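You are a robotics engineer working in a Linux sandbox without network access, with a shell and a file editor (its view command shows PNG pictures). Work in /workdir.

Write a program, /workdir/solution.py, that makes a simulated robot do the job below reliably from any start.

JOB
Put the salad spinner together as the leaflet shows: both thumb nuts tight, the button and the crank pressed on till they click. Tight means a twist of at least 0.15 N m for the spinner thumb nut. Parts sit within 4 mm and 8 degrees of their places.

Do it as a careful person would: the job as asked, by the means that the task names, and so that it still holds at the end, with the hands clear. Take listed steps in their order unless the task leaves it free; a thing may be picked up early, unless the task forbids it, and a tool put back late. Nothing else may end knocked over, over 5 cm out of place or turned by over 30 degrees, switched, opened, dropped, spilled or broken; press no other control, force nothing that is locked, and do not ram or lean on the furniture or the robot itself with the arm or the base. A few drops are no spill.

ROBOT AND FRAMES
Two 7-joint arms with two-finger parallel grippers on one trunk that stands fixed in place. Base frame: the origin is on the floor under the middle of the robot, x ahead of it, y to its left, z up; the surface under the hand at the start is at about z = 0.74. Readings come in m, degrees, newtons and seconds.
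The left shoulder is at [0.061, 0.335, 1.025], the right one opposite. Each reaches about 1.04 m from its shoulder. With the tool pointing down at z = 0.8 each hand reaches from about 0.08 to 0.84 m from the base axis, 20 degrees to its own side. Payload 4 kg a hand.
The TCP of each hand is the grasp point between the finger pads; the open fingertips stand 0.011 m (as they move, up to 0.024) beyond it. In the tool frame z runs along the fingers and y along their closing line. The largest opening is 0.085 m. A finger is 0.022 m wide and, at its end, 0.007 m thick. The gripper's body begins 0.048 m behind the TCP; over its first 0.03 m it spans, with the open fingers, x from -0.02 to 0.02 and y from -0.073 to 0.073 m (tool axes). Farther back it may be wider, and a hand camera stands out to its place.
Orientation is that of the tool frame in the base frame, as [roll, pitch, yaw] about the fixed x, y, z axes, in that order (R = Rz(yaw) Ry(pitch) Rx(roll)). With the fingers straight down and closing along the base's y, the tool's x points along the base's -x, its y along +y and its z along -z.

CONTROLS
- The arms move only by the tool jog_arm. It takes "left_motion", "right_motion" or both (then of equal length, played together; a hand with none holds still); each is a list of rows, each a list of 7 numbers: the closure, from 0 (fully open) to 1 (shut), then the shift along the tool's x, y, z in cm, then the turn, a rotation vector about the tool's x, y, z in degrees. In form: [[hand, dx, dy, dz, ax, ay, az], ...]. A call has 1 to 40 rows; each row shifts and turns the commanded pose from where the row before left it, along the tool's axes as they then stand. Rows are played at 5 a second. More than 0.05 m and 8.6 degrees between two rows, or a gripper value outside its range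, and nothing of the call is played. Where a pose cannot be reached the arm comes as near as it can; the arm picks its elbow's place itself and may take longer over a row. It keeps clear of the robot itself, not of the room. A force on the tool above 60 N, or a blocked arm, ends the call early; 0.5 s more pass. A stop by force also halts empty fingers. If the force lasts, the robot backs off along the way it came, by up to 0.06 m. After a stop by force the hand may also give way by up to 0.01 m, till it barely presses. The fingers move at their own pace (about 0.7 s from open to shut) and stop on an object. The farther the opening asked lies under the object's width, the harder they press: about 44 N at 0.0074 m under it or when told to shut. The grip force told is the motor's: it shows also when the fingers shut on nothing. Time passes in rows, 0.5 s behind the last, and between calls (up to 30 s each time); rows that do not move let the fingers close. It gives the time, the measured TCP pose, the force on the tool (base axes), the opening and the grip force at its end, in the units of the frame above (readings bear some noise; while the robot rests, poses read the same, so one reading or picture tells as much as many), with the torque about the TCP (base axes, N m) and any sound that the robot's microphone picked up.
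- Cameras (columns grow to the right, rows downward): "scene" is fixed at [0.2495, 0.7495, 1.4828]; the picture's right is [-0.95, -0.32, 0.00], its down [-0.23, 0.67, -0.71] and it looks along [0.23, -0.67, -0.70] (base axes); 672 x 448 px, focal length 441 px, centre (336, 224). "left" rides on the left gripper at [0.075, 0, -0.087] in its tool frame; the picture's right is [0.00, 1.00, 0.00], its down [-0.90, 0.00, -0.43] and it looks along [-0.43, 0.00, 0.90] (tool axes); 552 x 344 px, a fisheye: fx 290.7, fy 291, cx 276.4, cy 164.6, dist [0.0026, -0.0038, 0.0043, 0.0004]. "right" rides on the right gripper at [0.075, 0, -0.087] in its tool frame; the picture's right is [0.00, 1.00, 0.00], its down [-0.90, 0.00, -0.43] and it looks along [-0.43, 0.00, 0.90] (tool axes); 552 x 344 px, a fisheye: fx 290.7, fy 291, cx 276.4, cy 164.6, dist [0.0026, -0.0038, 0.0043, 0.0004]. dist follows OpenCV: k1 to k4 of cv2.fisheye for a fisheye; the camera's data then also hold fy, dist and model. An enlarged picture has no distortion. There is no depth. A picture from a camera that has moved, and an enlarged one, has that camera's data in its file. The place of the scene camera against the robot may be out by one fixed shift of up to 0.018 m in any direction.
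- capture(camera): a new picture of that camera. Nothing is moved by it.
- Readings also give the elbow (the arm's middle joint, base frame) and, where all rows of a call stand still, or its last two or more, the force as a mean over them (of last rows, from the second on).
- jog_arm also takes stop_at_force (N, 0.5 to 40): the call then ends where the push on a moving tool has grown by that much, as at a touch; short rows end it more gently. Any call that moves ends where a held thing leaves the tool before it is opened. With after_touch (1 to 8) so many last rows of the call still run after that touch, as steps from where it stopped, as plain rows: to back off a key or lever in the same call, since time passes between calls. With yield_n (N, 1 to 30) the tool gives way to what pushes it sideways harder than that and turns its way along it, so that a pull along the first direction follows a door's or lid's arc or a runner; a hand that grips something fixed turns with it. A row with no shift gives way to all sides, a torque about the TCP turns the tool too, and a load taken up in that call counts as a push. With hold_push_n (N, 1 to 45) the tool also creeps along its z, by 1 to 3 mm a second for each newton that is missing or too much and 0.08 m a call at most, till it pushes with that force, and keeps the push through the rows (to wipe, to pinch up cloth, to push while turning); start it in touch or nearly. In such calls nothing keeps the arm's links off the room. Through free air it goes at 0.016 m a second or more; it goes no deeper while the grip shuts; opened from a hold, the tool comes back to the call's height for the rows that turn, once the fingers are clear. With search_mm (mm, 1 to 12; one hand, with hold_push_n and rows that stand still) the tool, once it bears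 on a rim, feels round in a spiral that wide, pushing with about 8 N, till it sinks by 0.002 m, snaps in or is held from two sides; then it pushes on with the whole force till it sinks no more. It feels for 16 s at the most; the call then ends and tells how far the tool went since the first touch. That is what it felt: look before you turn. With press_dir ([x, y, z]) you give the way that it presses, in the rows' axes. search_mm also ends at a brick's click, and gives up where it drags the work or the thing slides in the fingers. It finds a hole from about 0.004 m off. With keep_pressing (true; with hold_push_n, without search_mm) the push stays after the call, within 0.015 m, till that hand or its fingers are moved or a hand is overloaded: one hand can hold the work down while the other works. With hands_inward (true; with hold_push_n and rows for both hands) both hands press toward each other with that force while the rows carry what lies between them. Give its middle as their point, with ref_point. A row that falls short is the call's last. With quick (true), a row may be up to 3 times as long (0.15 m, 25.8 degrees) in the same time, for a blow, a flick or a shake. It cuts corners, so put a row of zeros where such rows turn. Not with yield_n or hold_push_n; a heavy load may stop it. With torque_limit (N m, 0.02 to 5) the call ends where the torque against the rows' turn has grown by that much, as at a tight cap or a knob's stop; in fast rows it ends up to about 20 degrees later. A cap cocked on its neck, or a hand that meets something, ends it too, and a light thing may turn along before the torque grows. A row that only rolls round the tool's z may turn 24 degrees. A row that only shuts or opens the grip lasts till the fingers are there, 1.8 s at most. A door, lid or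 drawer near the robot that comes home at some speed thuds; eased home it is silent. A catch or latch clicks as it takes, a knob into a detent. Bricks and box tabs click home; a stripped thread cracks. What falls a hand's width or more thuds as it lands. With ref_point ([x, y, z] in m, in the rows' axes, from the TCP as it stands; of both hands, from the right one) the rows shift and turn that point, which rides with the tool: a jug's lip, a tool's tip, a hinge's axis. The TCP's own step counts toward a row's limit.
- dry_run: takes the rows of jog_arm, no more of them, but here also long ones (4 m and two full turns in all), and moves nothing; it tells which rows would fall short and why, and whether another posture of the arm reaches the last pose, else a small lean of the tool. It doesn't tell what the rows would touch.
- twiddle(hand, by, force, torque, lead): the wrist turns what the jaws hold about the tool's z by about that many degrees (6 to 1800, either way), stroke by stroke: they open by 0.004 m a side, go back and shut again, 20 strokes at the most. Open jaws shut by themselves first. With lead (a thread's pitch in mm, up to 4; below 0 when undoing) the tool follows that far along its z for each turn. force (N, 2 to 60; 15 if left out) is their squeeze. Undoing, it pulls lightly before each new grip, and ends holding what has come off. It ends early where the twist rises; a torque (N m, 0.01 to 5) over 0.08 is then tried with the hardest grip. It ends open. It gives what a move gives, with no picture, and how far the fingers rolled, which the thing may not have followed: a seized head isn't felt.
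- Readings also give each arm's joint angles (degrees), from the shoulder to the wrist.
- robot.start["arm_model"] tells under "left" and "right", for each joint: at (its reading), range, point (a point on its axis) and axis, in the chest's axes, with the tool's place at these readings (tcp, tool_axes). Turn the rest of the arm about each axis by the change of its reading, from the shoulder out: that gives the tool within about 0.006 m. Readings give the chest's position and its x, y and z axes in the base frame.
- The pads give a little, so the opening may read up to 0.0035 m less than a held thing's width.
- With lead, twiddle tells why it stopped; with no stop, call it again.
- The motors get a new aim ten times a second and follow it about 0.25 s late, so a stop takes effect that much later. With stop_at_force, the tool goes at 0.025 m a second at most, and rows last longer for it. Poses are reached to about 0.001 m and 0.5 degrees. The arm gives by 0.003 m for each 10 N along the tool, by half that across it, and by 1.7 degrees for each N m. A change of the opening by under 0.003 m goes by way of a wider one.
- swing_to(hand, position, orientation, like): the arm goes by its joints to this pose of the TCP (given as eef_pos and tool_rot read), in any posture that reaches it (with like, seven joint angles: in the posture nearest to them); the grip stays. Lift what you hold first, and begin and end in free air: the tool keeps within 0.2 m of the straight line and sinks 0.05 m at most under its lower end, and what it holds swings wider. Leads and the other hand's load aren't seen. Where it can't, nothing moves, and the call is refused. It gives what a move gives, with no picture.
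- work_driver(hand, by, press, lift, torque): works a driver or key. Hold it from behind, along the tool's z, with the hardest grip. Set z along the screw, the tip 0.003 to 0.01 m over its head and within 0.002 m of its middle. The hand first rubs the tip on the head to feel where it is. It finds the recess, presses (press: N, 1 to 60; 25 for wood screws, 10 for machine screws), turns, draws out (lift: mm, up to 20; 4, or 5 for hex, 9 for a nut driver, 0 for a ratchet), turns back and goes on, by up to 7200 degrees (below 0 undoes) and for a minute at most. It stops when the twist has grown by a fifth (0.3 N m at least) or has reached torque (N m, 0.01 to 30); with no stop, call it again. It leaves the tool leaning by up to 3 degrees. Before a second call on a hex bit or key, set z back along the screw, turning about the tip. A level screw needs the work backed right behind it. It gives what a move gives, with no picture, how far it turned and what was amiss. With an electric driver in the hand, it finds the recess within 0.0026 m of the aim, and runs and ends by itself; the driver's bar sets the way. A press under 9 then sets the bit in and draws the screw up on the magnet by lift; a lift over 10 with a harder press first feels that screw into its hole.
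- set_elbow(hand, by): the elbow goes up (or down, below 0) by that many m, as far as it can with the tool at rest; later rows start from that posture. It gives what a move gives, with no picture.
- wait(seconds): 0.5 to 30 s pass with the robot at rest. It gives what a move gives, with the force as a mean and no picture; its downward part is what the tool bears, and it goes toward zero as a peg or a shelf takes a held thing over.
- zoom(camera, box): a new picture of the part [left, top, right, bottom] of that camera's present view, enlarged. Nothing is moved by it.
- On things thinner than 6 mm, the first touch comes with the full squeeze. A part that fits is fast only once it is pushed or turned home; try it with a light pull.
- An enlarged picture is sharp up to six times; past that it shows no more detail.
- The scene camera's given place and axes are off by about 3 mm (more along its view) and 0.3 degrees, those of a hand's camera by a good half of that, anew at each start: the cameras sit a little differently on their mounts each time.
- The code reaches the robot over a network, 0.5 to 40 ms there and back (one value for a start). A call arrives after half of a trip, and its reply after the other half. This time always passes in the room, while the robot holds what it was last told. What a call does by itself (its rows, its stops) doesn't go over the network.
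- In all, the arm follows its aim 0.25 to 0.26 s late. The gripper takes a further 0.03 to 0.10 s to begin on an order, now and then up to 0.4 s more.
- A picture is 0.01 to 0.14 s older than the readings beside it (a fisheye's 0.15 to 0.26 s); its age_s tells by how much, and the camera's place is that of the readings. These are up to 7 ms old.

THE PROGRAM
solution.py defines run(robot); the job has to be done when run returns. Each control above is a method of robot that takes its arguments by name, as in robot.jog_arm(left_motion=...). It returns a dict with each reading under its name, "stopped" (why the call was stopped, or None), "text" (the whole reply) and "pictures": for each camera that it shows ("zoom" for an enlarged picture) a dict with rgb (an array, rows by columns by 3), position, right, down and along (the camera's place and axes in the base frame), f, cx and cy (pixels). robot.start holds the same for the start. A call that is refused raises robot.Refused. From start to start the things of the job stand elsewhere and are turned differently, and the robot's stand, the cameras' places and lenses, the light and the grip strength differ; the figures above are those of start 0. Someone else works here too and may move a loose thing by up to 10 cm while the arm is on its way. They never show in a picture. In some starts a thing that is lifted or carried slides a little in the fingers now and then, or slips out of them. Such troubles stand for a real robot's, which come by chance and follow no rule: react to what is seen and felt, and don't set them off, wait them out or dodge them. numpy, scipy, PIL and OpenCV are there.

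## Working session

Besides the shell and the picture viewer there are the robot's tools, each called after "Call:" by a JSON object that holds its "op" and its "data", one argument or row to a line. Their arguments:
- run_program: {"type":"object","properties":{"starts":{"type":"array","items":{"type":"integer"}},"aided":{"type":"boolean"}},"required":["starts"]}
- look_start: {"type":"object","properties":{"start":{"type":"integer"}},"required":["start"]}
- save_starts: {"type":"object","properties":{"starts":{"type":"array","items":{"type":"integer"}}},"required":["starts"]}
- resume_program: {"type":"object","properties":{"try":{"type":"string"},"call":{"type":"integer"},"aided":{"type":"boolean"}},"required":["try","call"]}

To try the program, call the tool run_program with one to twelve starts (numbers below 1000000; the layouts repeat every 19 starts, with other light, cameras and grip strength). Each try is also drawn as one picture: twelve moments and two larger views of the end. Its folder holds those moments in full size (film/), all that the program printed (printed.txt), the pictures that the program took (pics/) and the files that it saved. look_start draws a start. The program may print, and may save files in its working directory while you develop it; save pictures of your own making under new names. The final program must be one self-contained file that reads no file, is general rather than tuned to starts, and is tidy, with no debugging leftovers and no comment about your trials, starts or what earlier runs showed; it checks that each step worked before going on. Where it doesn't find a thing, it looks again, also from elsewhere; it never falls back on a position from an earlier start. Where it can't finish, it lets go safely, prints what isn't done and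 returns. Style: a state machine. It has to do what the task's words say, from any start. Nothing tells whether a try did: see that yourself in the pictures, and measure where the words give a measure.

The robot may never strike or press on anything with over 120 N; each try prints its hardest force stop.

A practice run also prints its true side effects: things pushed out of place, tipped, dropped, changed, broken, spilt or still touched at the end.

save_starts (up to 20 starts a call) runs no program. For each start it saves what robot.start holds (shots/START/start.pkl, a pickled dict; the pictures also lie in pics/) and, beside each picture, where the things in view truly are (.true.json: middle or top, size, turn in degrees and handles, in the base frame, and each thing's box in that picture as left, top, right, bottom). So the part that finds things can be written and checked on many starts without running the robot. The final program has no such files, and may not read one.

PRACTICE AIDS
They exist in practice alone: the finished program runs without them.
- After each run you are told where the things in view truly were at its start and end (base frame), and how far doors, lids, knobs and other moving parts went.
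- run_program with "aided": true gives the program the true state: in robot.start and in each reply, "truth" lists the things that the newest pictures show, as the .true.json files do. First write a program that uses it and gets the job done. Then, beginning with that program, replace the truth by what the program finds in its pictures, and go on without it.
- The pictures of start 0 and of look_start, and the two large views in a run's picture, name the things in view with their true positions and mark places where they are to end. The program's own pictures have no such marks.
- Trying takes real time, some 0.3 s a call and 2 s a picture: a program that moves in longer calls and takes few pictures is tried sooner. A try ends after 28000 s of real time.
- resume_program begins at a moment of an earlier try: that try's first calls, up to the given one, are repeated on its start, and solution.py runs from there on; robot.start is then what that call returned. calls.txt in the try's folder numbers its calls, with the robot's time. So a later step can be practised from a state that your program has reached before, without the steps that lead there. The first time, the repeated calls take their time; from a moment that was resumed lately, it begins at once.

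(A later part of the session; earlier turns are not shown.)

```bash
cd /workdir/dev; wc -l p*_*.py; cat p6_job.py
```

```text
   187 p1_geo.py
   171 p2_shapes.py
   615 p3_vision.py
   210 p4_arm.py
   297 p5_plan.py
   629 p6_job.py
  2109 total


# ---------------------------------------------------------------- the job

LID_YAW = -90
LOOKING_HEIGHT = 1.04
SWEEP = {'left': (0.38, 0.13), 'right': (-0.34, -0.1)}
PECKS = np.vstack([np.zeros((2, 3)), circle(1.3 * MM, 0, count=6), circle(2.6 * MM, 0, count=10)])
PITCH = 1 * MM
STROKE = 168
TIGHT = 0.24
TROUBLES_PER_STEP = 8
STATES_PER_STEP = 90


class Cell:
    """The two arms and what is known of the table, with the moves and looks that the job is made of.

    held is the pose of the part in the working hand's frame (None with empty fingers), gripped that pose as the
    fingers closed, and clearness how well the camera made the part out then.
    """

    def __init__(self, robot):
        self.left, self.right = self.arms = Arm(robot, 'left'), Arm(robot, 'right')
        self.arm = self.left
        self.bowl, self.parts, self.boards = Thing(BOWL), [Thing(step.shape) for step in STEPS], []
        self.done = 0
        self.spinner = self.seat = None
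        self.grasp = self.held = self.gripped = self.clearness = None

    @property
    def step(self):
        return STEPS[self.done]

    @property
    def part(self):
        return self.parts[self.done]

    @property
    def room(self):
        """How far to the right, and how far ahead, the hand may go: a little beyond what it is working with."""
        near = [thing for thing in [self.bowl] + self.parts[self.done:self.done + 1] if thing.T is not None]
        P = np.vstack([[0.5, -0.35, TABLE]] + [apply(thing.T, thing.shape.corners) for thing in near + self.boards])
        right = P[:, 1].min() - 0.08
        if len(self.boards) > 2:
            right = max(right, min(apply(board.T, BOARD.corners)[:, 1].min() for board in self.boards) - 0.2)
        return right, P[:, 0].max() + 0.02

    def obstacles(self, without=None):
        return Obstacles([thing for thing in [self.bowl] + self.parts + self.boards if thing is not without], *self.room)

    def place_spinner(self, T):
        self.spinner = self.bowl.T = T
        for step, part in zip(STEPS[:self.done], self.parts):
            part.T = step.pose(T)

    # moving about

    def travel(self, arm, T):
        """Takes a hand to a pose, over whatever stands in the way; the last bit down is felt for."""
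        loaded = arm is self.arm and self.held is not None
        obstacles = self.obstacles(self.part if loaded else None)
        gap = round(arm.gap, 2)
        points = hand_skin(gap, gap)[0][::3]
        if loaded:
            points = np.vstack([points, apply(self.held, self.part.shape.corners)])
        way = arm.way_to(T)
        lowest = [P[2, 3] + obstacles.lift(apply(P, points)) for P in way]
        way = [shifted(P, UP * max(0, max(lowest[max(k - 1, 0):k + 2]) - P[2, 3])) for k, P in enumerate(way)]
        if way[0][2, 3] > arm.aim[2, 3] + MM:
            arm.move(way[0])
        arm.cross([P for A, B in zip([arm.aim] + way[1:], way[1:]) for P in straight(A, B, 0.046)])
        if way[-1][2, 3] > T[2, 3] + MM:
            arm.move(T, 0.005, stop_at_force=7)

    def park(self, arm):
        y = SWEEP[arm.side][0] if self.spinner is None else self.spinner[1, 3] + 0.36 * arm.outward
        T = looking_pose(0.44, y, 1.06)
        if np.abs(arm.T - T).max() > 0.03:
            self.travel(arm, T)

    def employ(self, arm):
        """Lets an arm take over. Each has its own small errors, so it has to look at the spinner for itself."""
        self.park(self.right if arm is self.left else self.left)
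        if arm is not self.arm:
            self.arm, self.seat = arm, None

    def arm_for(self, P):
        offside = P[1] - self.spinner[1, 3]
        return self.arm if abs(offside) < 0.03 else self.left if offside > 0 else self.right

    def let_go(self, arm, gap):
        """Opens the fingers a little and draws them out."""
        arm.set_gap(gap)
        arm.move(backed(arm.aim, 0.035), 0.012)

    # looking

    def look_from(self, T, targets=((None, 0),)):
        """Views of (point, size) targets from a pose; by default one whole view."""
        self.travel(self.arm, T)
        if self.arm.closure:
            self.arm.set_gap(Arm.OPEN)
        return [self.arm.look(P, size) for P, size in targets]

    def look_from_two_sides(self, P, size, targets, in_the_way):
        """For each target, a pair of views."""
        pair = vantage_pair(self.arm, P, size, Obstacles(in_the_way, *self.room), LOOKING_HEIGHT)
        return [list(views) for views in zip(*(self.look_from(T, targets) for T in pair))]

    def sweep(self, arm, ahead=0.0):
        """Whole views of one arm's half of the table."""
        self.employ(arm)
        outer, inner = SWEEP[arm.side]
        rows = [(0.36, 0), (0.48, 3), (0.61, 15)]
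        stations = [(x, outer, lean) for x, lean in rows] + [(x, inner, lean) for x, lean in rows[::-1]]
        return [self.look_from(looking_pose(x + ahead, y, 1.06, lean))[0] for x, y, lean in stations]

    def calibrate(self, views):
        """Calibrates the working arm's camera on the disc or the lid, and corrects some earlier views of it."""
        arm = self.arm
        found = [Thing(shape, T) for shape in (DISC, LID) for _, T in sightings(shape, views, lambda P: False)[:1]]
        found = [thing for thing in found if span(thing.centre, arm.shoulder) < 0.68]
        for thing in sorted(found, key=lambda thing: span(thing.centre, arm.shoulder))[:1]:
            P, close = thing.centre, []
            for winding, leans in ((115, (20, 8, 0)), (180, (-8,)), (245, (20, 8, 0))):
                yaw = heading(P - arm.shoulder) + winding
                poses = [aimed(arm, looking_pose(0, 0, 1.03, lean, yaw), P, (arm.lens['cx'], 115)) for lean in leans]
                close += self.look_from(min(poses, key=lambda T: max(arm.effort(T), 1.5)), [(P, 0.22)])
            correction = calibration(thing.shape, thing.T, close)
            if correction is not None:
                arm.correction = correction
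        for view in views:
            view.T = view.told @ arm.correction

    def map_boards(self, views):
        """The two boards under the parts, and the pegs that stand on one of them."""
        poses = [refine(BOARD, T, views, (6, 4, 3, 2), slack((5, 5, 1), (0.01, 0.01, 2)))
                 for score, T in spots_by_edges(BOARD, views, TABLE, 2) if score > 0.25]
        self.boards = [Thing(BOARD, T) for T in poses]
        turned = [T @ frame(about(UP, yaw)) for T in poses for yaw in (0, 180)]
        if turned:
            self.boards.append(Thing(PEGS, max(turned, key=lambda T: agreement(PEGS, T, views, 1.0)[0])))

    def leads(self, shape, views, known, top=TABLE + 0.06):
        """Likely poses of a shape in some whole views, away from the things that are known."""
        def taken(P):
            aloft = P[2] > TABLE + 0.06 and shape.small and span(P, self.spinner[:, 3]) > 0.09
            return aloft or any(span(P, thing.centre) < (0.013 if shape.small else 0.05) for thing in known
                                if (thing.shape.colour, thing.shape.small) == (shape.colour, shape.small))

        def worth(pair):
            """The pictures on the leaflet look like parts; they lie beyond the boards."""
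            return pair[0] - 3 * max(0.0, shape.centre(pair[1])[0] - far)

        far = max([apply(board.T, BOARD.corners)[:, 0].max() for board in self.boards[:2]], default=0.7) + 0.04
        found = [pair for pair in sightings(shape, views, taken, top) if not taken(shape.centre(pair[1]))]
        return [T for _, T in sorted(found, key=worth, reverse=True)]

    def examine(self, thing):
        """Measures a loose thing, and any small ones close by it. Tells whether it is where it was thought to be."""
        things = [thing] + [other for other in self.parts[self.done + 1:] if other.T is not None and not other.measured
                            and other.shape.small and span(other.centre, thing.centre) < 0.07]
        targets = [(each.centre, each.shape.size * (1.6 if each.shape.small else 1.15)) for each in things]
        for each, views in zip(things, self.look_from_two_sides(*targets[0], targets, self.obstacles(thing).things)):
            quality, T = measure(each.shape, each.T, views)
            rival = measure(LOOKALIKES[each.shape], each.T, views)[0] if each.shape in LOOKALIKES else 0
            each.measured = quality > max(rival, 0.54 if each.shape.small else 0.42)
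            if each.measured:
                each.T = T
        return thing.measured

    def view_spinner(self):
        P = self.spinner[:3, 3] + UP * (0.11 if self.done > 2 else 0.065)
        return self.look_from_two_sides(P, 0.22, [(P, 0.22)], [])[0]

    def spinner_model(self, views, count):
        """The shape that the spinner is measured by after so many steps, and its height; tells the views what hides it."""
        screens = [Thing(step.shape, step.pose(self.spinner)) for step in STEPS[:count]]
        shapes = [thing.shape for thing in screens]
        if self.held is not None:
            screens.append(Thing(self.part.shape, self.arm.T @ self.held))
        for view in views:
            view.screens = screens
        shape = COVERED_LID if COVER in shapes else BARE_LID if LID in shapes else BOWL
        return shape, UP * (0 if shape is BOWL else LID_HEIGHT * MM)

    def gauge_spinner(self, views, count):
        """Measures where the spinner stands, taking it to have so many parts. Tells whether the views bear that out."""
        shape, rise = self.spinner_model(views, count)
        prior, reaches = slack((5, 5, 1), (0.01, 0.01, 5)), (2.5, 2, 1.3, 0.8, 0.5)
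        spread = np.vstack([np.zeros(3), circle(4 * MM, 0, count=6), circle(8 * MM, 0, count=10)])
        quality, T = best_fit(shape, [shifted(self.spinner, rise + by) for by in spread], views, prior, reaches)
        if not shape.round:
            turned = sorted((T @ frame(about(UP, a)) for a in range(-60, 61, 2)),
                            key=lambda S: -agreement(shape, S, views, 0.8)[0])
            quality, T = best_fit(shape, [T] + turned[:3], views, prior, reaches)
        if quality > 0.45:
            self.place_spinner(shifted(T, -rise))
            self.spinner_model(views, count)
        return quality > 0.45

    def relocate_spinner(self):
        """Looks for the spinner around its last place; gives close views of it, or none."""
        before, lidded = self.spinner, any(step.shape is LID for step in STEPS[:self.done])
        P = before[:3, 3] + UP * 0.1
        views = self.look_from_two_sides(P, 0.25, [(None, 0)], [])[0]
        for _, T in sightings(LID if lidded else BOWL, views, lambda Q: span(P, Q) > 0.15, TABLE + 0.125)[:2]:
            self.place_spinner(frame(before[:3, :3], np.r_[T[:2, 3], before[2, 3]]))
            views = self.view_spinner()
            if self.gauge_spinner(views, self.done):
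                return views
        self.place_spinner(before)
        return []

    def gauge_seat(self, views):
        """Works out where the next part goes, allowing for the play of what it goes on."""
        self.seat = self.step.pose(self.spinner)
        if self.step.onto and views:
            shape, place = self.step.onto
            T, top = self.spinner @ frame(p=np.array(place) * MM), UP * shape.height
            quality, S = best_fit(shape, [T], views, slack((1, 1, 0.4), (0.8, 0.8, 0.01)), (1.5, 1, 0.7, 0.5))
            if quality > 0.4:
                self.seat = shifted(self.seat, (apply(S, top) - apply(T, top)) * [1, 1, 0])

    def fit_held(self):
        """A view of the held part, and the quality and pose of a fit that takes it to sit as it was gripped."""
        arm, shape = self.arm, self.part.shape
        arm.rest()
        T = arm.T @ self.gripped
        views = [arm.look(shape.centre(T) if shape.small else arm.pads, shape.size * 1.5)]
        prior = slack((1, 0.3, 0.6), (0.5, 1.5, 1.5), arm.T[:3, :3])
        return views, *best_fit(shape, [T], views, prior, (1.5, 1, 0.7, 0.5))

    def gauge_held(self):
        """Measures how the part sits in the fingers. Tells whether it has slid."""
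        arm = self.arm
        views, quality, T = self.fit_held()
        self.held = inv(arm.T) @ T
        if quality > self.clearness - 0.12:
            return False
        axes = arm.T[:3, :3]
        slides = [moved(T, arm.pads, np.r_[-UP * drop * MM, axes[:, 1] * np.radians(pitch)])
                  for drop in (-2.5, 0, 2.5, 5, 7.5, 10) for pitch in (0, -5, 5, -12, 12)]
        slid, T = best_fit(self.part.shape, slides, views, slack((2, 0.3, 2), (0.5, 6, 3), axes))
        if slid > quality + 0.08:
            self.held = self.gripped = inv(arm.T) @ T
            self.clearness = slid
        return slid > quality + 0.08

    def keep_hold(self):
        """Raises Trouble where the part has left the fingers."""
        if abs(self.arm.gap - self.grasp.width) > 0.004:
            self.part.T, self.part.measured, self.held = self.arm.T @ self.held, False, None
            raise Trouble(f'the {self.part.shape.name} slipped out of the fingers')


class Job(Cell):
    """The state machine. Each state is a method that returns the next one, or None at the end."""

    def __init__(self, robot):
        super().__init__(robot)
        self.refusal, self.attitude = robot.Refused, None
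        self.begin_step()

    def begin_step(self):
        self.troubles, self.states = [], 0
        self.searches, self.untried, self.rejected = 0, [], []
        self.fast, self.snaps = False, self.left.snaps + self.right.snaps

    def run(self):
        state = self.survey
        while state:
            self.states += 1
            if len(self.troubles) > TROUBLES_PER_STEP or self.states > STATES_PER_STEP:
                state = self.give_up
            try:
                state = state()
            except (Trouble, self.refusal) as trouble:
                self.troubles.append(str(trouble))
                state = self.recover

    def survey(self):
        """Looks over the table, calibrates the cameras and notes where everything is."""
        views = []
        for arm in (self.right, self.left):
            arm.mend_posture()
        for arm in (self.right, self.left):
            own = self.sweep(arm, -0.03 * (len(self.troubles) % 3))
            self.calibrate(own)
            views += own
        self.map_boards(views)
        bowls = sightings(BOWL, views, lambda P: False)
        if not bowls:
            raise Trouble('the bowl was not found')
        self.place_spinner(frame(about(UP, LID_YAW), bowls[0][1][:3, 3]))
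        known = [self.bowl]
        for part in sorted(self.parts, key=lambda part: -part.shape.size):
            for T in self.leads(part.shape, views, known)[:1]:
                part.T = T
                known.append(part)
        return self.prepare

    def prepare(self):
        """Picks the arm for the next part, and lets it measure the part's seat."""
< truncated lines 314-339 >
...earch(self):
        """Looks for a part that is not where it was: around there first, then all over the table."""
        part = self.part
        if not self.untried:
            if self.searches > 3:
                self.searches, self.rejected = 0, []
                raise Trouble(f'the {part.shape.name} was not found')
            if self.searches == 0 and part.T is not None:
                P = np.r_[part.centre[:2], TABLE + 0.02]
                views = self.look_from_two_sides(P, 0.2, [(None, 0)], self.obstacles(part).things)[0]
            else:
                order = sorted(self.arms, key=lambda arm: arm is not self.arm)
                views = [view for arm in order for view in self.sweep(arm, (0, 0, -0.05, 0.03)[self.searches])]
            known = [self.bowl] + self.parts[:self.done] + [other for other in self.parts[self.done + 1:]
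                                                            if other.measured or self.searches < 2
                                                            or other.shape is part.shape]
            known = [thing for thing in known if thing.T is not None] + self.rejected * (self.searches > 0)
            self.untried = self.leads(part.shape, views, known, TABLE + 0.16)[:3]
            self.searches += 1
        if not self.untried:
            return self.search
        part.T = self.untried.pop(0)
        return self.prepare

    def take(self):
        """Has a last close look at the part, closes the fingers on it and lifts it."""
        arm, part, grasp = self.arm, self.part, self.grasp
        arm.open_with_next_move(grasp.gap)
        self.travel(arm, backed(part.T @ grasp.hand, 0.035))
        handle = apply(part.T, np.r_[grasp.handle.at, grasp.handle.high] * MM)
        views = [arm.look(part.centre if part.shape.small else handle, part.shape.size * 1.5)]
        quality, T = best_fit(part.shape, [part.T], views, slack((1, 1, 0.5), (1.5, 1.5, 1.5)), (1.5, 1, 0.7, 0.5))
        if upside_down(part.shape, T, views):
            part.T = part.shape.flipped(T)
            raise Trouble(f'the {part.shape.name} lies the other way round')
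        if quality > 0.3:
            part.T = T
        elif len(self.troubles) < 2:
            part.measured = False
            raise Trouble(f'the {part.shape.name} is no longer where it was')
        hand = part.T @ grasp.hand
        part.failed.append(hand[:3, :3])
        if arm.feel(backed(hand, 0.02), step=0.005) or arm.feel(hand, step=0.002):
            if (hand - arm.T)[:3, 3] @ hand[:3, 2] > 0.0025:
                raise Trouble(f'the fingers met something on their way to the {part.shape.name}')
            arm.move(backed(arm.aim, MM))
        arm.set_gap(0)
        if abs(arm.gap - grasp.width) > 0.003:
            raise Trouble(f'the fingers did not close well on the {part.shape.name}')
        part.failed.pop()
        self.held = self.gripped = grasp.centred(inv(arm.T) @ part.T)
        self.clearness = self.fit_held()[1]
        arm.move(shifted(arm.aim, UP * 0.016), 0.004)
        self.keep_hold()
        return self.carry if self.attitude is None else self.put_down

    def put_down(self):
        """Sets the held part on a free spot, in an attitude from which it can be taken well."""
        arm, shape, hand = self.arm, self.part.shape, inv(self.held)
        spots = [(3, np.r_[self.part.centre[:2], max(shape.lowest(self.part.T), TABLE)])]
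        grid = np.array(list(itertools.product(range(-105, 106, 30), range(-105, 106, 30), [8]))) * MM
        spots += [(8 * span(P, arm.T[:, 3]), P) for board in self.boards[:2] for P in apply(board.T, grid)]
        spots = [(cost + 60 * max(0.0, abs(span(P, arm.shoulder) - 0.47) - 0.1), P) for cost, P in spots]
        R = resting_attitudes(self.part, hand[:3, 1])[0][1] if self.attitude is None else self.attitude
        T = plan_putting_down(arm, shape, hand, self.grasp.width, R, spots, self.obstacles(self.part),
                              heading(self.step.pose(self.spinner)[:, 0]))
        T = self.part.T if T is None else T
        self.travel(arm, shifted(T @ hand, UP * 0.018))
        self.keep_hold()
        arm.feel(shifted(T @ hand, UP * -0.008), 4)
        self.keep_hold()
        self.part.T, self.held = arm.T @ self.held, None
        self.let_go(arm, self.grasp.release)
        return self.prepare

    def hover(self):
        """The hand's pose with the held part a little above its seat."""
        hand = inv(self.held)
        obstacles = self.obstacles(self.part)
        seat = plan_seating(self.arm, self.part.shape, hand, self.grasp.width, self.seat, obstacles)[1]
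        if seat is None:
            raise Trouble(f'the {self.part.shape.name} sits badly in the fingers')
        return shifted(seat @ hand, UP * (self.step.entry + 18) * MM)

    def carry(self):
        self.travel(self.arm, self.hover())
        self.keep_hold()
        return self.fit

    def take_aim(self):
        """From above the seat, measures the part in the fingers and, where it leaves the sight free, the seat."""
        arm, shape = self.arm, self.part.shape
        self.keep_hold()
        if self.gauge_held():
            arm.move(self.hover(), 0.005, stop_at_force=7)
            self.gauge_held()
        if shape.small:
            views = [arm.look(self.seat[:3, 3] + UP * self.step.entry * MM, 0.15)]
            model, rise = self.spinner_model(views, self.done)
            quality, T = best_fit(model, [shifted(self.spinner, rise)], views, slack((1.5, 1.5, 0.3), (0.01, 0.01, 1)))
            if quality > 0.4:
                self.place_spinner(shifted(T, -rise))
                self.gauge_seat(views)
            elif quality < 0.25 and model is not BOWL:
                raise Trouble('the spinner is no longer where it was')

    def fit(self):
        """Lowers the part into its seat by touch; where it stands on something, tries again a little aside."""
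        arm, step = self.arm, self.step
        legs = ((step.entry + 9, 3), (step.entry + 3, 2), (step.rest - 5, 1))
        for attempt, aside in enumerate(PECKS):
            if attempt in (0, 1, 8):
                self.take_aim()
            turn = swing((arm.aim @ self.held)[:3, 2], UP) @ (arm.aim @ self.held)[:3, :3]
            seat = frame(turn if step.shape.round else self.seat[:3, :3], self.seat[:3, 3] + aside)
            goal = seat @ inv(self.held)
            arm.move(frame(goal[:3, :3], np.r_[goal[:2, 3], max(arm.aim[2, 3], goal[2, 3] + legs[1][0] * MM)]), 0.004)
            met = any(arm.feel(shifted(goal, UP * height * MM), step=pace * MM) for height, pace in legs
                      if goal[2, 3] + height * MM < arm.aim[2, 3] - MM)
            self.keep_hold()
            above = (arm.T[2, 3] - goal[2, 3]) / MM
            if not met and not arm.feel(shifted(arm.aim, UP * -0.012)):
                raise Trouble(f'the {step.shape.name} met nothing where its seat should be')
            if above < step.rest + 3.2:
                self.part.T, self.held = arm.T @ self.held, None
                self.let_go(arm, self.grasp.release)
                return self.check
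            rise = step.entry + (18 if attempt + 1 in (1, 8) else 3)
            arm.move(shifted(arm.aim, UP * max(rise - above, 3) * MM), 0.004)
            if above > step.entry + 8:
                break
        raise Trouble(f'the {step.shape.name} does not go into its place')

    def check(self):
        """Looks whether the part sits in its place, and goes on to what is left to do."""
        step, part = self.step, self.part
        views = self.view_spinner()
        before = self.spinner
        if not (self.gauge_spinner(views, self.done + 1) and self.sits(views)):
            self.place_spinner(before)
            self.seat, part.measured = None, False
            if self.gauge_spinner(views, self.done):
                self.gauge_seat(views)
            return self.prepare
        self.fast |= step.finish == 'press' and self.left.snaps + self.right.snaps > self.snaps
        if step.finish and not self.fast:
            return self.screw if step.finish == 'screw' else self.press
        self.done += 1
        self.place_spinner(self.spinner)
        self.begin_step()
        if self.done == len(STEPS):
            return self.finish
        self.gauge_seat(views)
        return self.prepare

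    def sits(self, views):
        step, shape = self.step, self.step.shape
        seat = step.pose(self.spinner)
        starts = [shifted(seat, UP * height * MM) for height in {0, step.rest}]
        quality, T = best_fit(shape, starts, views, slack((1.5, 1.5, 3), (3, 3, 5)))
        high = (T - seat)[2, 3] / MM - (0 if self.fast else step.rest)
        if quality > 0.35 and span(T[:, 3], seat[:, 3]) < 0.003 and high < 3 and tilt(T) < 5:
            self.part.T = T
            return True
        return False

    def press(self):
        """Presses the part home with the shut fingertips."""
        arm, shape = self.arm, self.part.shape
        top = apply(self.part.T, UP * shape.bodies[0].high)
        poses = [frame(tool_down(yaw), top + UP * reach_of_tips(0)) for yaw in range(0, 360, 15)]
        obstacles = self.obstacles()
        T = min(poses, key=lambda T: arm.effort(T) + obstacles.cost(shifted(T, UP * 0.005), 0, 0, HOPELESS))
        arm.open_with_next_move(0)
        self.travel(arm, shifted(T, UP * 0.02))
        arm.feel(shifted(T, UP * 0.004), step=0.003)
        snaps = arm.snaps
        for force in (16, 28):
            if not self.fast:
                arm.feel(shifted(T, UP * -0.016), force)
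                self.fast = arm.snaps > snaps
        arm.move(shifted(arm.aim, UP * 0.035), 0.012)
        if not self.fast:
            raise Trouble(f'the {shape.name} did not click')
        return self.check

    def hold_cover(self):
        """The right hand holds the cover by its end, from the side, so that the spinner cannot turn."""
        arm, R = self.right, self.spinner[:3, :3]
        z, y = R @ [-np.sin(np.radians(60)), 0, -0.5], R[:, 1]
        y = y * -np.sign(np.cross(y, z)[2])
        hand = backed(frame(np.c_[np.cross(y, z), y, z], apply(self.spinner, np.array([62, 0, 123]) * MM)), 0.02)
        arm.open_with_next_move(0.068)
        self.travel(arm, backed(hand, 0.045))
        if arm.feel(backed(hand, 0.02), step=0.005) or arm.feel(hand, step=0.003):
            raise Trouble('the right hand met something on its way to the cover')
        arm.set_gap(0)
        if abs(arm.gap - COVER.handles[0].width * MM) > 0.003:
            raise Trouble('the right hand did not get hold of the cover')

    def screw(self):
        """The left hand runs the nut down stroke by stroke and tightens it, while the right one holds the spinner."""
        self.employ(self.left)
        arm, nut, gap = self.left, self.part, 0.031

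        def hand():
            P = nut.T[:3, 3] + UP * (NUT.handles[0].tips * MM + reach_of_tips(0.025))
            return frame(tool_down(heading(P - arm.shoulder) + 262), P)

        arm.open_with_next_move(gap + 0.004)
        self.travel(arm, backed(hand(), 0.035))
        self.hold_cover()
        quality, T = best_fit(NUT, [shifted(levelled(NUT, nut.T), by) for by in PECKS[1:]], [arm.look(nut.centre, 0.05)],
                              slack((3, 3, 0.4), (0.01, 0.01, 0.01)))
        if quality < 0.3:
            raise Trouble('the thumb nut was not found on its stud')
        nut.T = T
        if arm.feel(backed(hand(), 0.015), step=0.004) or arm.feel(hand(), step=0.002):
            raise Trouble('the fingers met something on their way to the thumb nut')
        seat = self.step.pose(self.spinner)
        snug = (nut.T - seat)[2, 3] < 1.5 * PITCH
        for _ in range(24):
            start = arm.aim
            snug = self.stroke(snug)
            if self.fast:
                break
            turned = np.degrees(rotvec(start[:3, :3].T @ arm.aim[:3, :3]))[2]
            nut.T = shifted(nut.T, -UP * min(PITCH * turned / 360, (nut.T - seat)[2, 3] + PITCH))
            arm.open_with_next_move(gap)
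            arm.follow([arm.aim] + arm.rolls(-turned, 21) + [hand()])
        self.let_go(arm, gap)
        self.let_go(self.right, 0.068)
        self.park(self.right)
        if not self.fast:
            raise Trouble('the thumb nut does not get tight')
        return self.check

    def stroke(self, snug):
        """Grips the nut and turns it on by a stroke at most: quickly while it runs free, in small steps once it is
        snug, and no further than tight. Tells whether it is snug."""
        arm, start, felt = self.left, self.left.aim, []

        def to_go():
            return STROKE - np.degrees(rotvec(start[:3, :3].T @ arm.aim[:3, :3]))[2]

        arm.open_with_next_move(0)
        poses = [start]
        while not self.fast and to_go() > 3:
            if snug:
                arm.play(poses + arm.rolls(6 if len(felt) > 3 and np.mean(felt[-4:]) < 0.11 else 2, 6, PITCH))
                felt.append(arm.torque)
                if arm.torque > TIGHT:
                    arm.rest()
                    self.fast = arm.torque > TIGHT
                snug = len(felt) < 6 or np.mean(felt[-6:]) > 0.045
            else:
                snug, felt = arm.play(poses + arm.rolls(to_go(), 21, PITCH), torque_limit=0.12), []
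            if abs(arm.gap - NUT.handles[0].width * MM) > 0.003:
                raise Trouble('the fingers did not close well on the thumb nut')
            poses = []
        return snug

    def recover(self):
        """After a trouble: gets the hands free, and looks how far the step has come."""
        self.seat = None
        if self.held is not None:
            self.keep_hold()
            return self.put_down
        self.free_hands()
        if self.spinner is None or self.done == len(STEPS):
            return self.finish if self.done else self.survey
        near = self.part.T is not None and span(self.part.centre, self.spinner[:, 3]) < 0.1
        return self.check if near else self.prepare

    def free_hands(self):
        for arm in self.arms:
            if arm.T[2, 3] < 0.96:
                self.let_go(arm, arm.gap + 0.008 * (arm.closure == 1))
            if arm is not self.arm:
                self.park(arm)

    def finish(self):
        for arm in self.arms:
            self.park(arm)
        print('The salad spinner is put together.')

    def give_up(self):
        """Lets go safely and tells what is not done."""
        for move in [self.put_down] * (self.held is not None) + [self.free_hands, lambda: self.park(self.arm)]:
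            try:
                move()
            except (Trouble, self.refusal):
                self.held = None
        print('Stopped:', '; '.join(dict.fromkeys(self.troubles)) or 'the part does not stay in its place')
        print('Not done:', ', '.join(step.shape.name for step in STEPS[self.done:]) or 'parking the hands')


def run(robot):
    Job(robot).run()
```

```bash
cd /workdir/dev; sed -n 310,345p p6_job.py; cat p4_arm.py
```

```text
            views = self.view_spinner()
            if not self.gauge_spinner(views, self.done):
                views = self.relocate_spinner()
            self.gauge_seat(views)
        return self.find

    def find(self):
        """Measures the part where it was last seen, and decides how to take it."""
        if not self.examine(self.part):
            self.rejected.append(Thing(self.part.shape, self.part.T))
            return self.search
        self.searches, self.untried, self.rejected = 0, [], []
        obstacles = self.obstacles(self.part)
        self.grasp, self.attitude = plan_fitting(self.arm, self.part, self.seat, obstacles), None
        if self.grasp is None:
            plan = plan_turning(self.arm, self.part, obstacles)
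            if plan is None:
                raise Trouble(f'the {self.part.shape.name} cannot be reached where it is')
            self.grasp, self.attitude = plan
        return self.take

    def search(self):
        """Looks for a part that is not where it was: around there first, then all over the table."""
        part = self.part
        if not self.untried:
            if self.searches > 3:
                self.searches, self.rejected = 0, []
                raise Trouble(f'the {part.shape.name} was not found')
            if self.searches == 0 and part.T is not None:
                P = np.r_[part.centre[:2], TABLE + 0.02]
                views = self.look_from_two_sides(P, 0.2, [(None, 0)], self.obstacles(part).things)[0]
            else:
                order = sorted(self.arms, key=lambda arm: arm is not self.arm)
                views = [view for arm in order for view in self.sweep(arm, (0, 0, -0.05, 0.03)[self.searches])]
            known = [self.bowl] + self.parts[:self.done] + [other for other in self.parts[self.done + 1:]
                                                            if other.measured or self.searches < 2


# ---------------------------------------------------------------- the arms

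class Trouble(Exception):
    """A step did not work out; the text says how."""


def lean_and_yaw(R):
    lean = rotvec(swing(-UP, R[:, 2]))
    return lean, heading(-(rot(-lean) @ R)[:, 0])


def backed(T, by):
    """A pose of the hand drawn back along its fingers."""
    return shifted(T, -by * T[:3, 2])


def between(A, B, share):
    turn = rotvec(A[:3, :3].T @ B[:3, :3])
    return frame(A[:3, :3] @ rot(turn * share), A[:3, 3] + (B[:3, 3] - A[:3, 3]) * share)


def straight(A, B, step):
    """Poses from A to B, close enough to be the rows of a move."""
    turn = np.degrees(np.linalg.norm(rotvec(A[:3, :3].T @ B[:3, :3])))
    count = int(np.ceil(max(np.linalg.norm(B[:3, 3] - A[:3, 3]) / step, turn / 8.2, 1e-6)))
    return [between(A, B, k / count) for k in range(1, count + 1)]


class Posture(NamedTuple):
    """How an arm holds its tool somewhere, with the elbow at its highest.

    wrist, elbow: their places from the shoulder. The rest are the joints' angles from the shoulder out, save
    that the third is 0, and that the last one is given as a winding from 0 to 360.
    """
    wrist: np.ndarray
    elbow: np.ndarray
    bearing: float
    pitch: float
    fold: float
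    roll: float
    bend: float
    winding: float


class Arm:
    """An arm with its hand and camera. T is the tool's pose as read, aim the pose that it is told to keep."""
    OPEN = 0.085

    def __init__(self, robot, side):
        self.robot, self.side = robot, side
        model = robot.start['arm_model'][side]
        points, axes = np.array(model['point']), np.array(model['axis'])
        self.shoulder = points[1] @ np.array(robot.start['chest axes']) + robot.start['chest position']
        self.outward = np.sign(self.shoulder[1])
        self.upper, self.fore = np.linalg.norm(points[3] - points[1]), np.linalg.norm(points[5] - points[3])
        self.wrist = np.linalg.norm(model['tcp'] - points[5])
        self.senses = np.sign([axes[0, 2], 1, 1, 1, axes[4] @ (points[5] - points[3]), 1, axes[6] @ model['tool_axes'][2]])
        self.snaps = 0
        self.read(robot.start)
        self.aim, self.closure, self.at_rest = self.T, 0.0, True
        self.lens = robot.start['pictures'][side]
        self.mount, self.correction = inv(self.T) @ told_place(self.lens), np.eye(4)

    def read(self, reply):
        key = self.side + '_'
        R = Rotation.from_euler('xyz', reply[key + 'tool_rot'], degrees=True).as_matrix()
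        self.T, self.gap = frame(R, reply[key + 'eef_pos']), reply[key + 'finger_gap']
        self.joints, self.elbow = self.senses * reply[key + 'joint angles'], reply[key + 'elbow'] - self.shoulder
        self.torque = reply[key + 'moment'][2]
        self.snaps += 'snap' in reply['text']
        return reply

    @property
    def pads(self):
        """The point between the pads, a little behind the fingertips."""
        return backed(self.T, 0.006 - reach_of_tips(self.gap))[:3, 3]

    def posture(self, T):
        z = T[:3, 2]
        wrist = T[:3, 3] - self.wrist * z - self.shoulder
        d, hinge = np.linalg.norm(wrist), unit(np.cross(UP, wrist))
        along = (self.upper ** 2 - self.fore ** 2 + d * d) / (2 * d)
        elbow = (along * wrist + np.sqrt(max(self.upper ** 2 - along ** 2, 0)) * np.cross(wrist, hinge)) / d
        fore = unit(wrist - elbow)
        knuckle = unit(np.cross(fore, z))
        return Posture(wrist, elbow, heading(wrist), turn_between(UP, elbow, hinge), angle(elbow, fore),
                       turn_between(hinge, knuckle, fore), angle(fore, z), turn_between(T[:3, 1], knuckle, z) % 360)

    def elbow_room(self, posture):
        """How far the elbow may stand out to the side of the shoulder, where a wall may be."""
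        return max(0.09, posture.wrist[1] * self.outward)

    def effort(self, T):
        """The cost of a pose: next to nothing for an easy one, about 15 at the limit of a joint."""
        p = self.posture(T)
        d, unwound = np.linalg.norm(p.wrist), (180 - p.winding) * self.outward
        strain = max(0, (0.31 - d) / 0.052, (d - self.upper - self.fore + 0.09) / 0.075, (p.bend - 90) / 22,
                     (35 - p.bend) / 22, (unwound - 80) / 55, (-unwound - 95) / 60, (abs(p.roll) - 80) / 40,
                     (p.elbow[1] * self.outward - self.elbow_room(p) + 0.03) / 0.04)
        return 5 * strain ** 2 + 10 * strain ** 6 + 0.003 * abs(p.winding - 180)

    def way_to(self, B):
        """A straight way to a pose that turns the hand the way round that its last joint allows."""
        A = self.aim
        (lean_a, yaw_a), (lean_b, yaw_b) = lean_and_yaw(A[:3, :3]), lean_and_yaw(B[:3, :3])
        start, end = self.posture(A), self.posture(B)
        likely = end.winding - (180 - self.joints[6]) + wrap(end.bearing - start.bearing)
        turn = likely + wrap(yaw_b - yaw_a - likely)
        d = B[:3, 3] - A[:3, 3]
        sweep = np.hypot(turn, np.degrees(np.linalg.norm(lean_b - lean_a)))
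        count = int(np.ceil(max(np.linalg.norm(d) / 0.038, sweep / 7.5, 1e-6)))
        return [frame(rot(lean_a + (lean_b - lean_a) * s) @ tool_down(yaw_a + turn * s), A[:3, 3] + d * s)
                for s in np.arange(count + 1) / count]

    def play(self, poses, **options):
        """Moves through the poses. Tells whether the move was stopped on the way."""
        for first in range(0, len(poses), 40):
            rows, last = [], self.aim
            for T in poses[first:first + 40]:
                step = inv(last) @ T
                rows.append([self.closure, *map(float, np.r_[step[:3, 3] * 100, np.degrees(rotvec(step[:3, :3]))])])
                last = T
            reply = self.read(self.robot.jog_arm(**{self.side + '_motion': rows}, **options))
            self.at_rest = False
            if reply['stopped'] or 'out of reach' in reply['text'] or np.abs(self.T - last)[:3, 3].max() > 0.01:
                self.aim = self.T
                return True
            self.aim = last
        return False

    def follow(self, poses, **options):
        """Moves through free air, and takes up half of what the arm is off at the end."""
        if self.play(poses, **options):
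            raise Trouble(f'the {self.side} arm was stopped on its way')
        self.aim = between(self.aim, self.T, 0.5)

    def cross(self, poses):
        """Makes a long move through free air, in stretches, since the elbow tends to wander on it."""
        for stretch in np.array_split(poses, len(poses) // 7 + 1) if poses else []:
            self.follow(stretch)
            self.mend_posture()

    def mend_posture(self):
        """Brings the elbow back up where it has strayed; high above the table, unwinds the shoulder as well."""
        p = self.posture(self.aim)
        easy = np.array([p.bearing, p.pitch, 0, p.fold, p.roll, p.bend, 180 - p.winding])
        stray = self.elbow - p.elbow
        wide = self.elbow[1] * self.outward > self.elbow_room(p) - 0.02 and stray[1] * self.outward > 0.03
        if self.aim[2, 3] > 1.0 and np.abs(self.joints - easy)[:3].max() > 40 and abs(easy[6]) < 165:
            orientation = Rotation.from_matrix(self.aim[:3, :3]).as_euler('xyz', degrees=True)
            self.rearrange(self.robot.swing_to, position=self.aim[:3, 3].tolist(), orientation=orientation.tolist(),
                           like=(self.senses * easy).tolist())
        elif wide or np.linalg.norm(stray) > 0.11:
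            # Raised all the way, an elbow that belongs right above the shoulder would wind the first joint up.
            self.rearrange(self.robot.set_elbow, by=0.3 if p.pitch > 10 else float(max(-0.7 * stray[2], 0.002)))

    def rearrange(self, control, **arguments):
        """Changes the posture by a control that leaves the tool in its place; where that is refused, it stays."""
        with contextlib.suppress(self.robot.Refused):
            self.read(control(hand=self.side, **arguments))
            self.at_rest = False
        if np.abs(self.T - self.aim)[:3, 3].max() > 0.01:
            self.aim = self.T
            raise Trouble(f'the {self.side} arm was stopped as it changed its posture')

    def move(self, T, step=0.03, **options):
        self.follow(straight(self.aim, T, step), **options)

    def feel(self, T, force=5.0, step=MM):
        """Moves slowly toward a pose. Tells whether it met something."""
        met = self.play(straight(self.aim, T, step), stop_at_force=force)
        self.aim = between(self.aim, self.T, 0.5)
        return met

    def rolls(self, degrees, per_row, lead=0.0):
        """Poses that roll the hand about its fingers, going `lead` ahead for each turn."""
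        count = int(np.ceil(abs(degrees) / per_row))
        return [self.aim @ frame(about(UP, a), UP * lead * a / 360) for a in np.linspace(0, degrees, count + 1)[1:]]

    def open_with_next_move(self, gap):
        self.closure = float(np.clip(1 - gap / self.OPEN, 0, 1))

    def set_gap(self, gap):
        self.open_with_next_move(gap)
        self.play([self.aim])

    def rest(self):
        if not self.at_rest:
            self.read(self.robot.wait(seconds=0.5))
            self.at_rest = True

    def camera(self, T):
        return Camera(self.lens, T @ self.mount @ self.correction)

    def look(self, P=None, size=0.0):
        """A view of the hand's camera: the whole of it, or enlarged to show `size` around the point P."""
        self.rest()
        if P is None:
            picture = self.robot.capture(camera=self.side)['pictures'][self.side]
        else:
            camera = self.camera(self.T)
            extent = np.array([camera.width, camera.height])
            half = int(np.clip(size / 2 * camera.scale(P), 46, camera.height // 2 - 1))
            u, v = (int(x) for x in np.clip(camera.project(P), half, extent - half))
            picture = self.robot.zoom(camera=self.side, box=[u - half, v - half, u + half, v + half])['pictures']['zoom']
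        view = View(picture, self.correction)
        view.cover(finger_blocks(self.gap), self.T)
        return view
```

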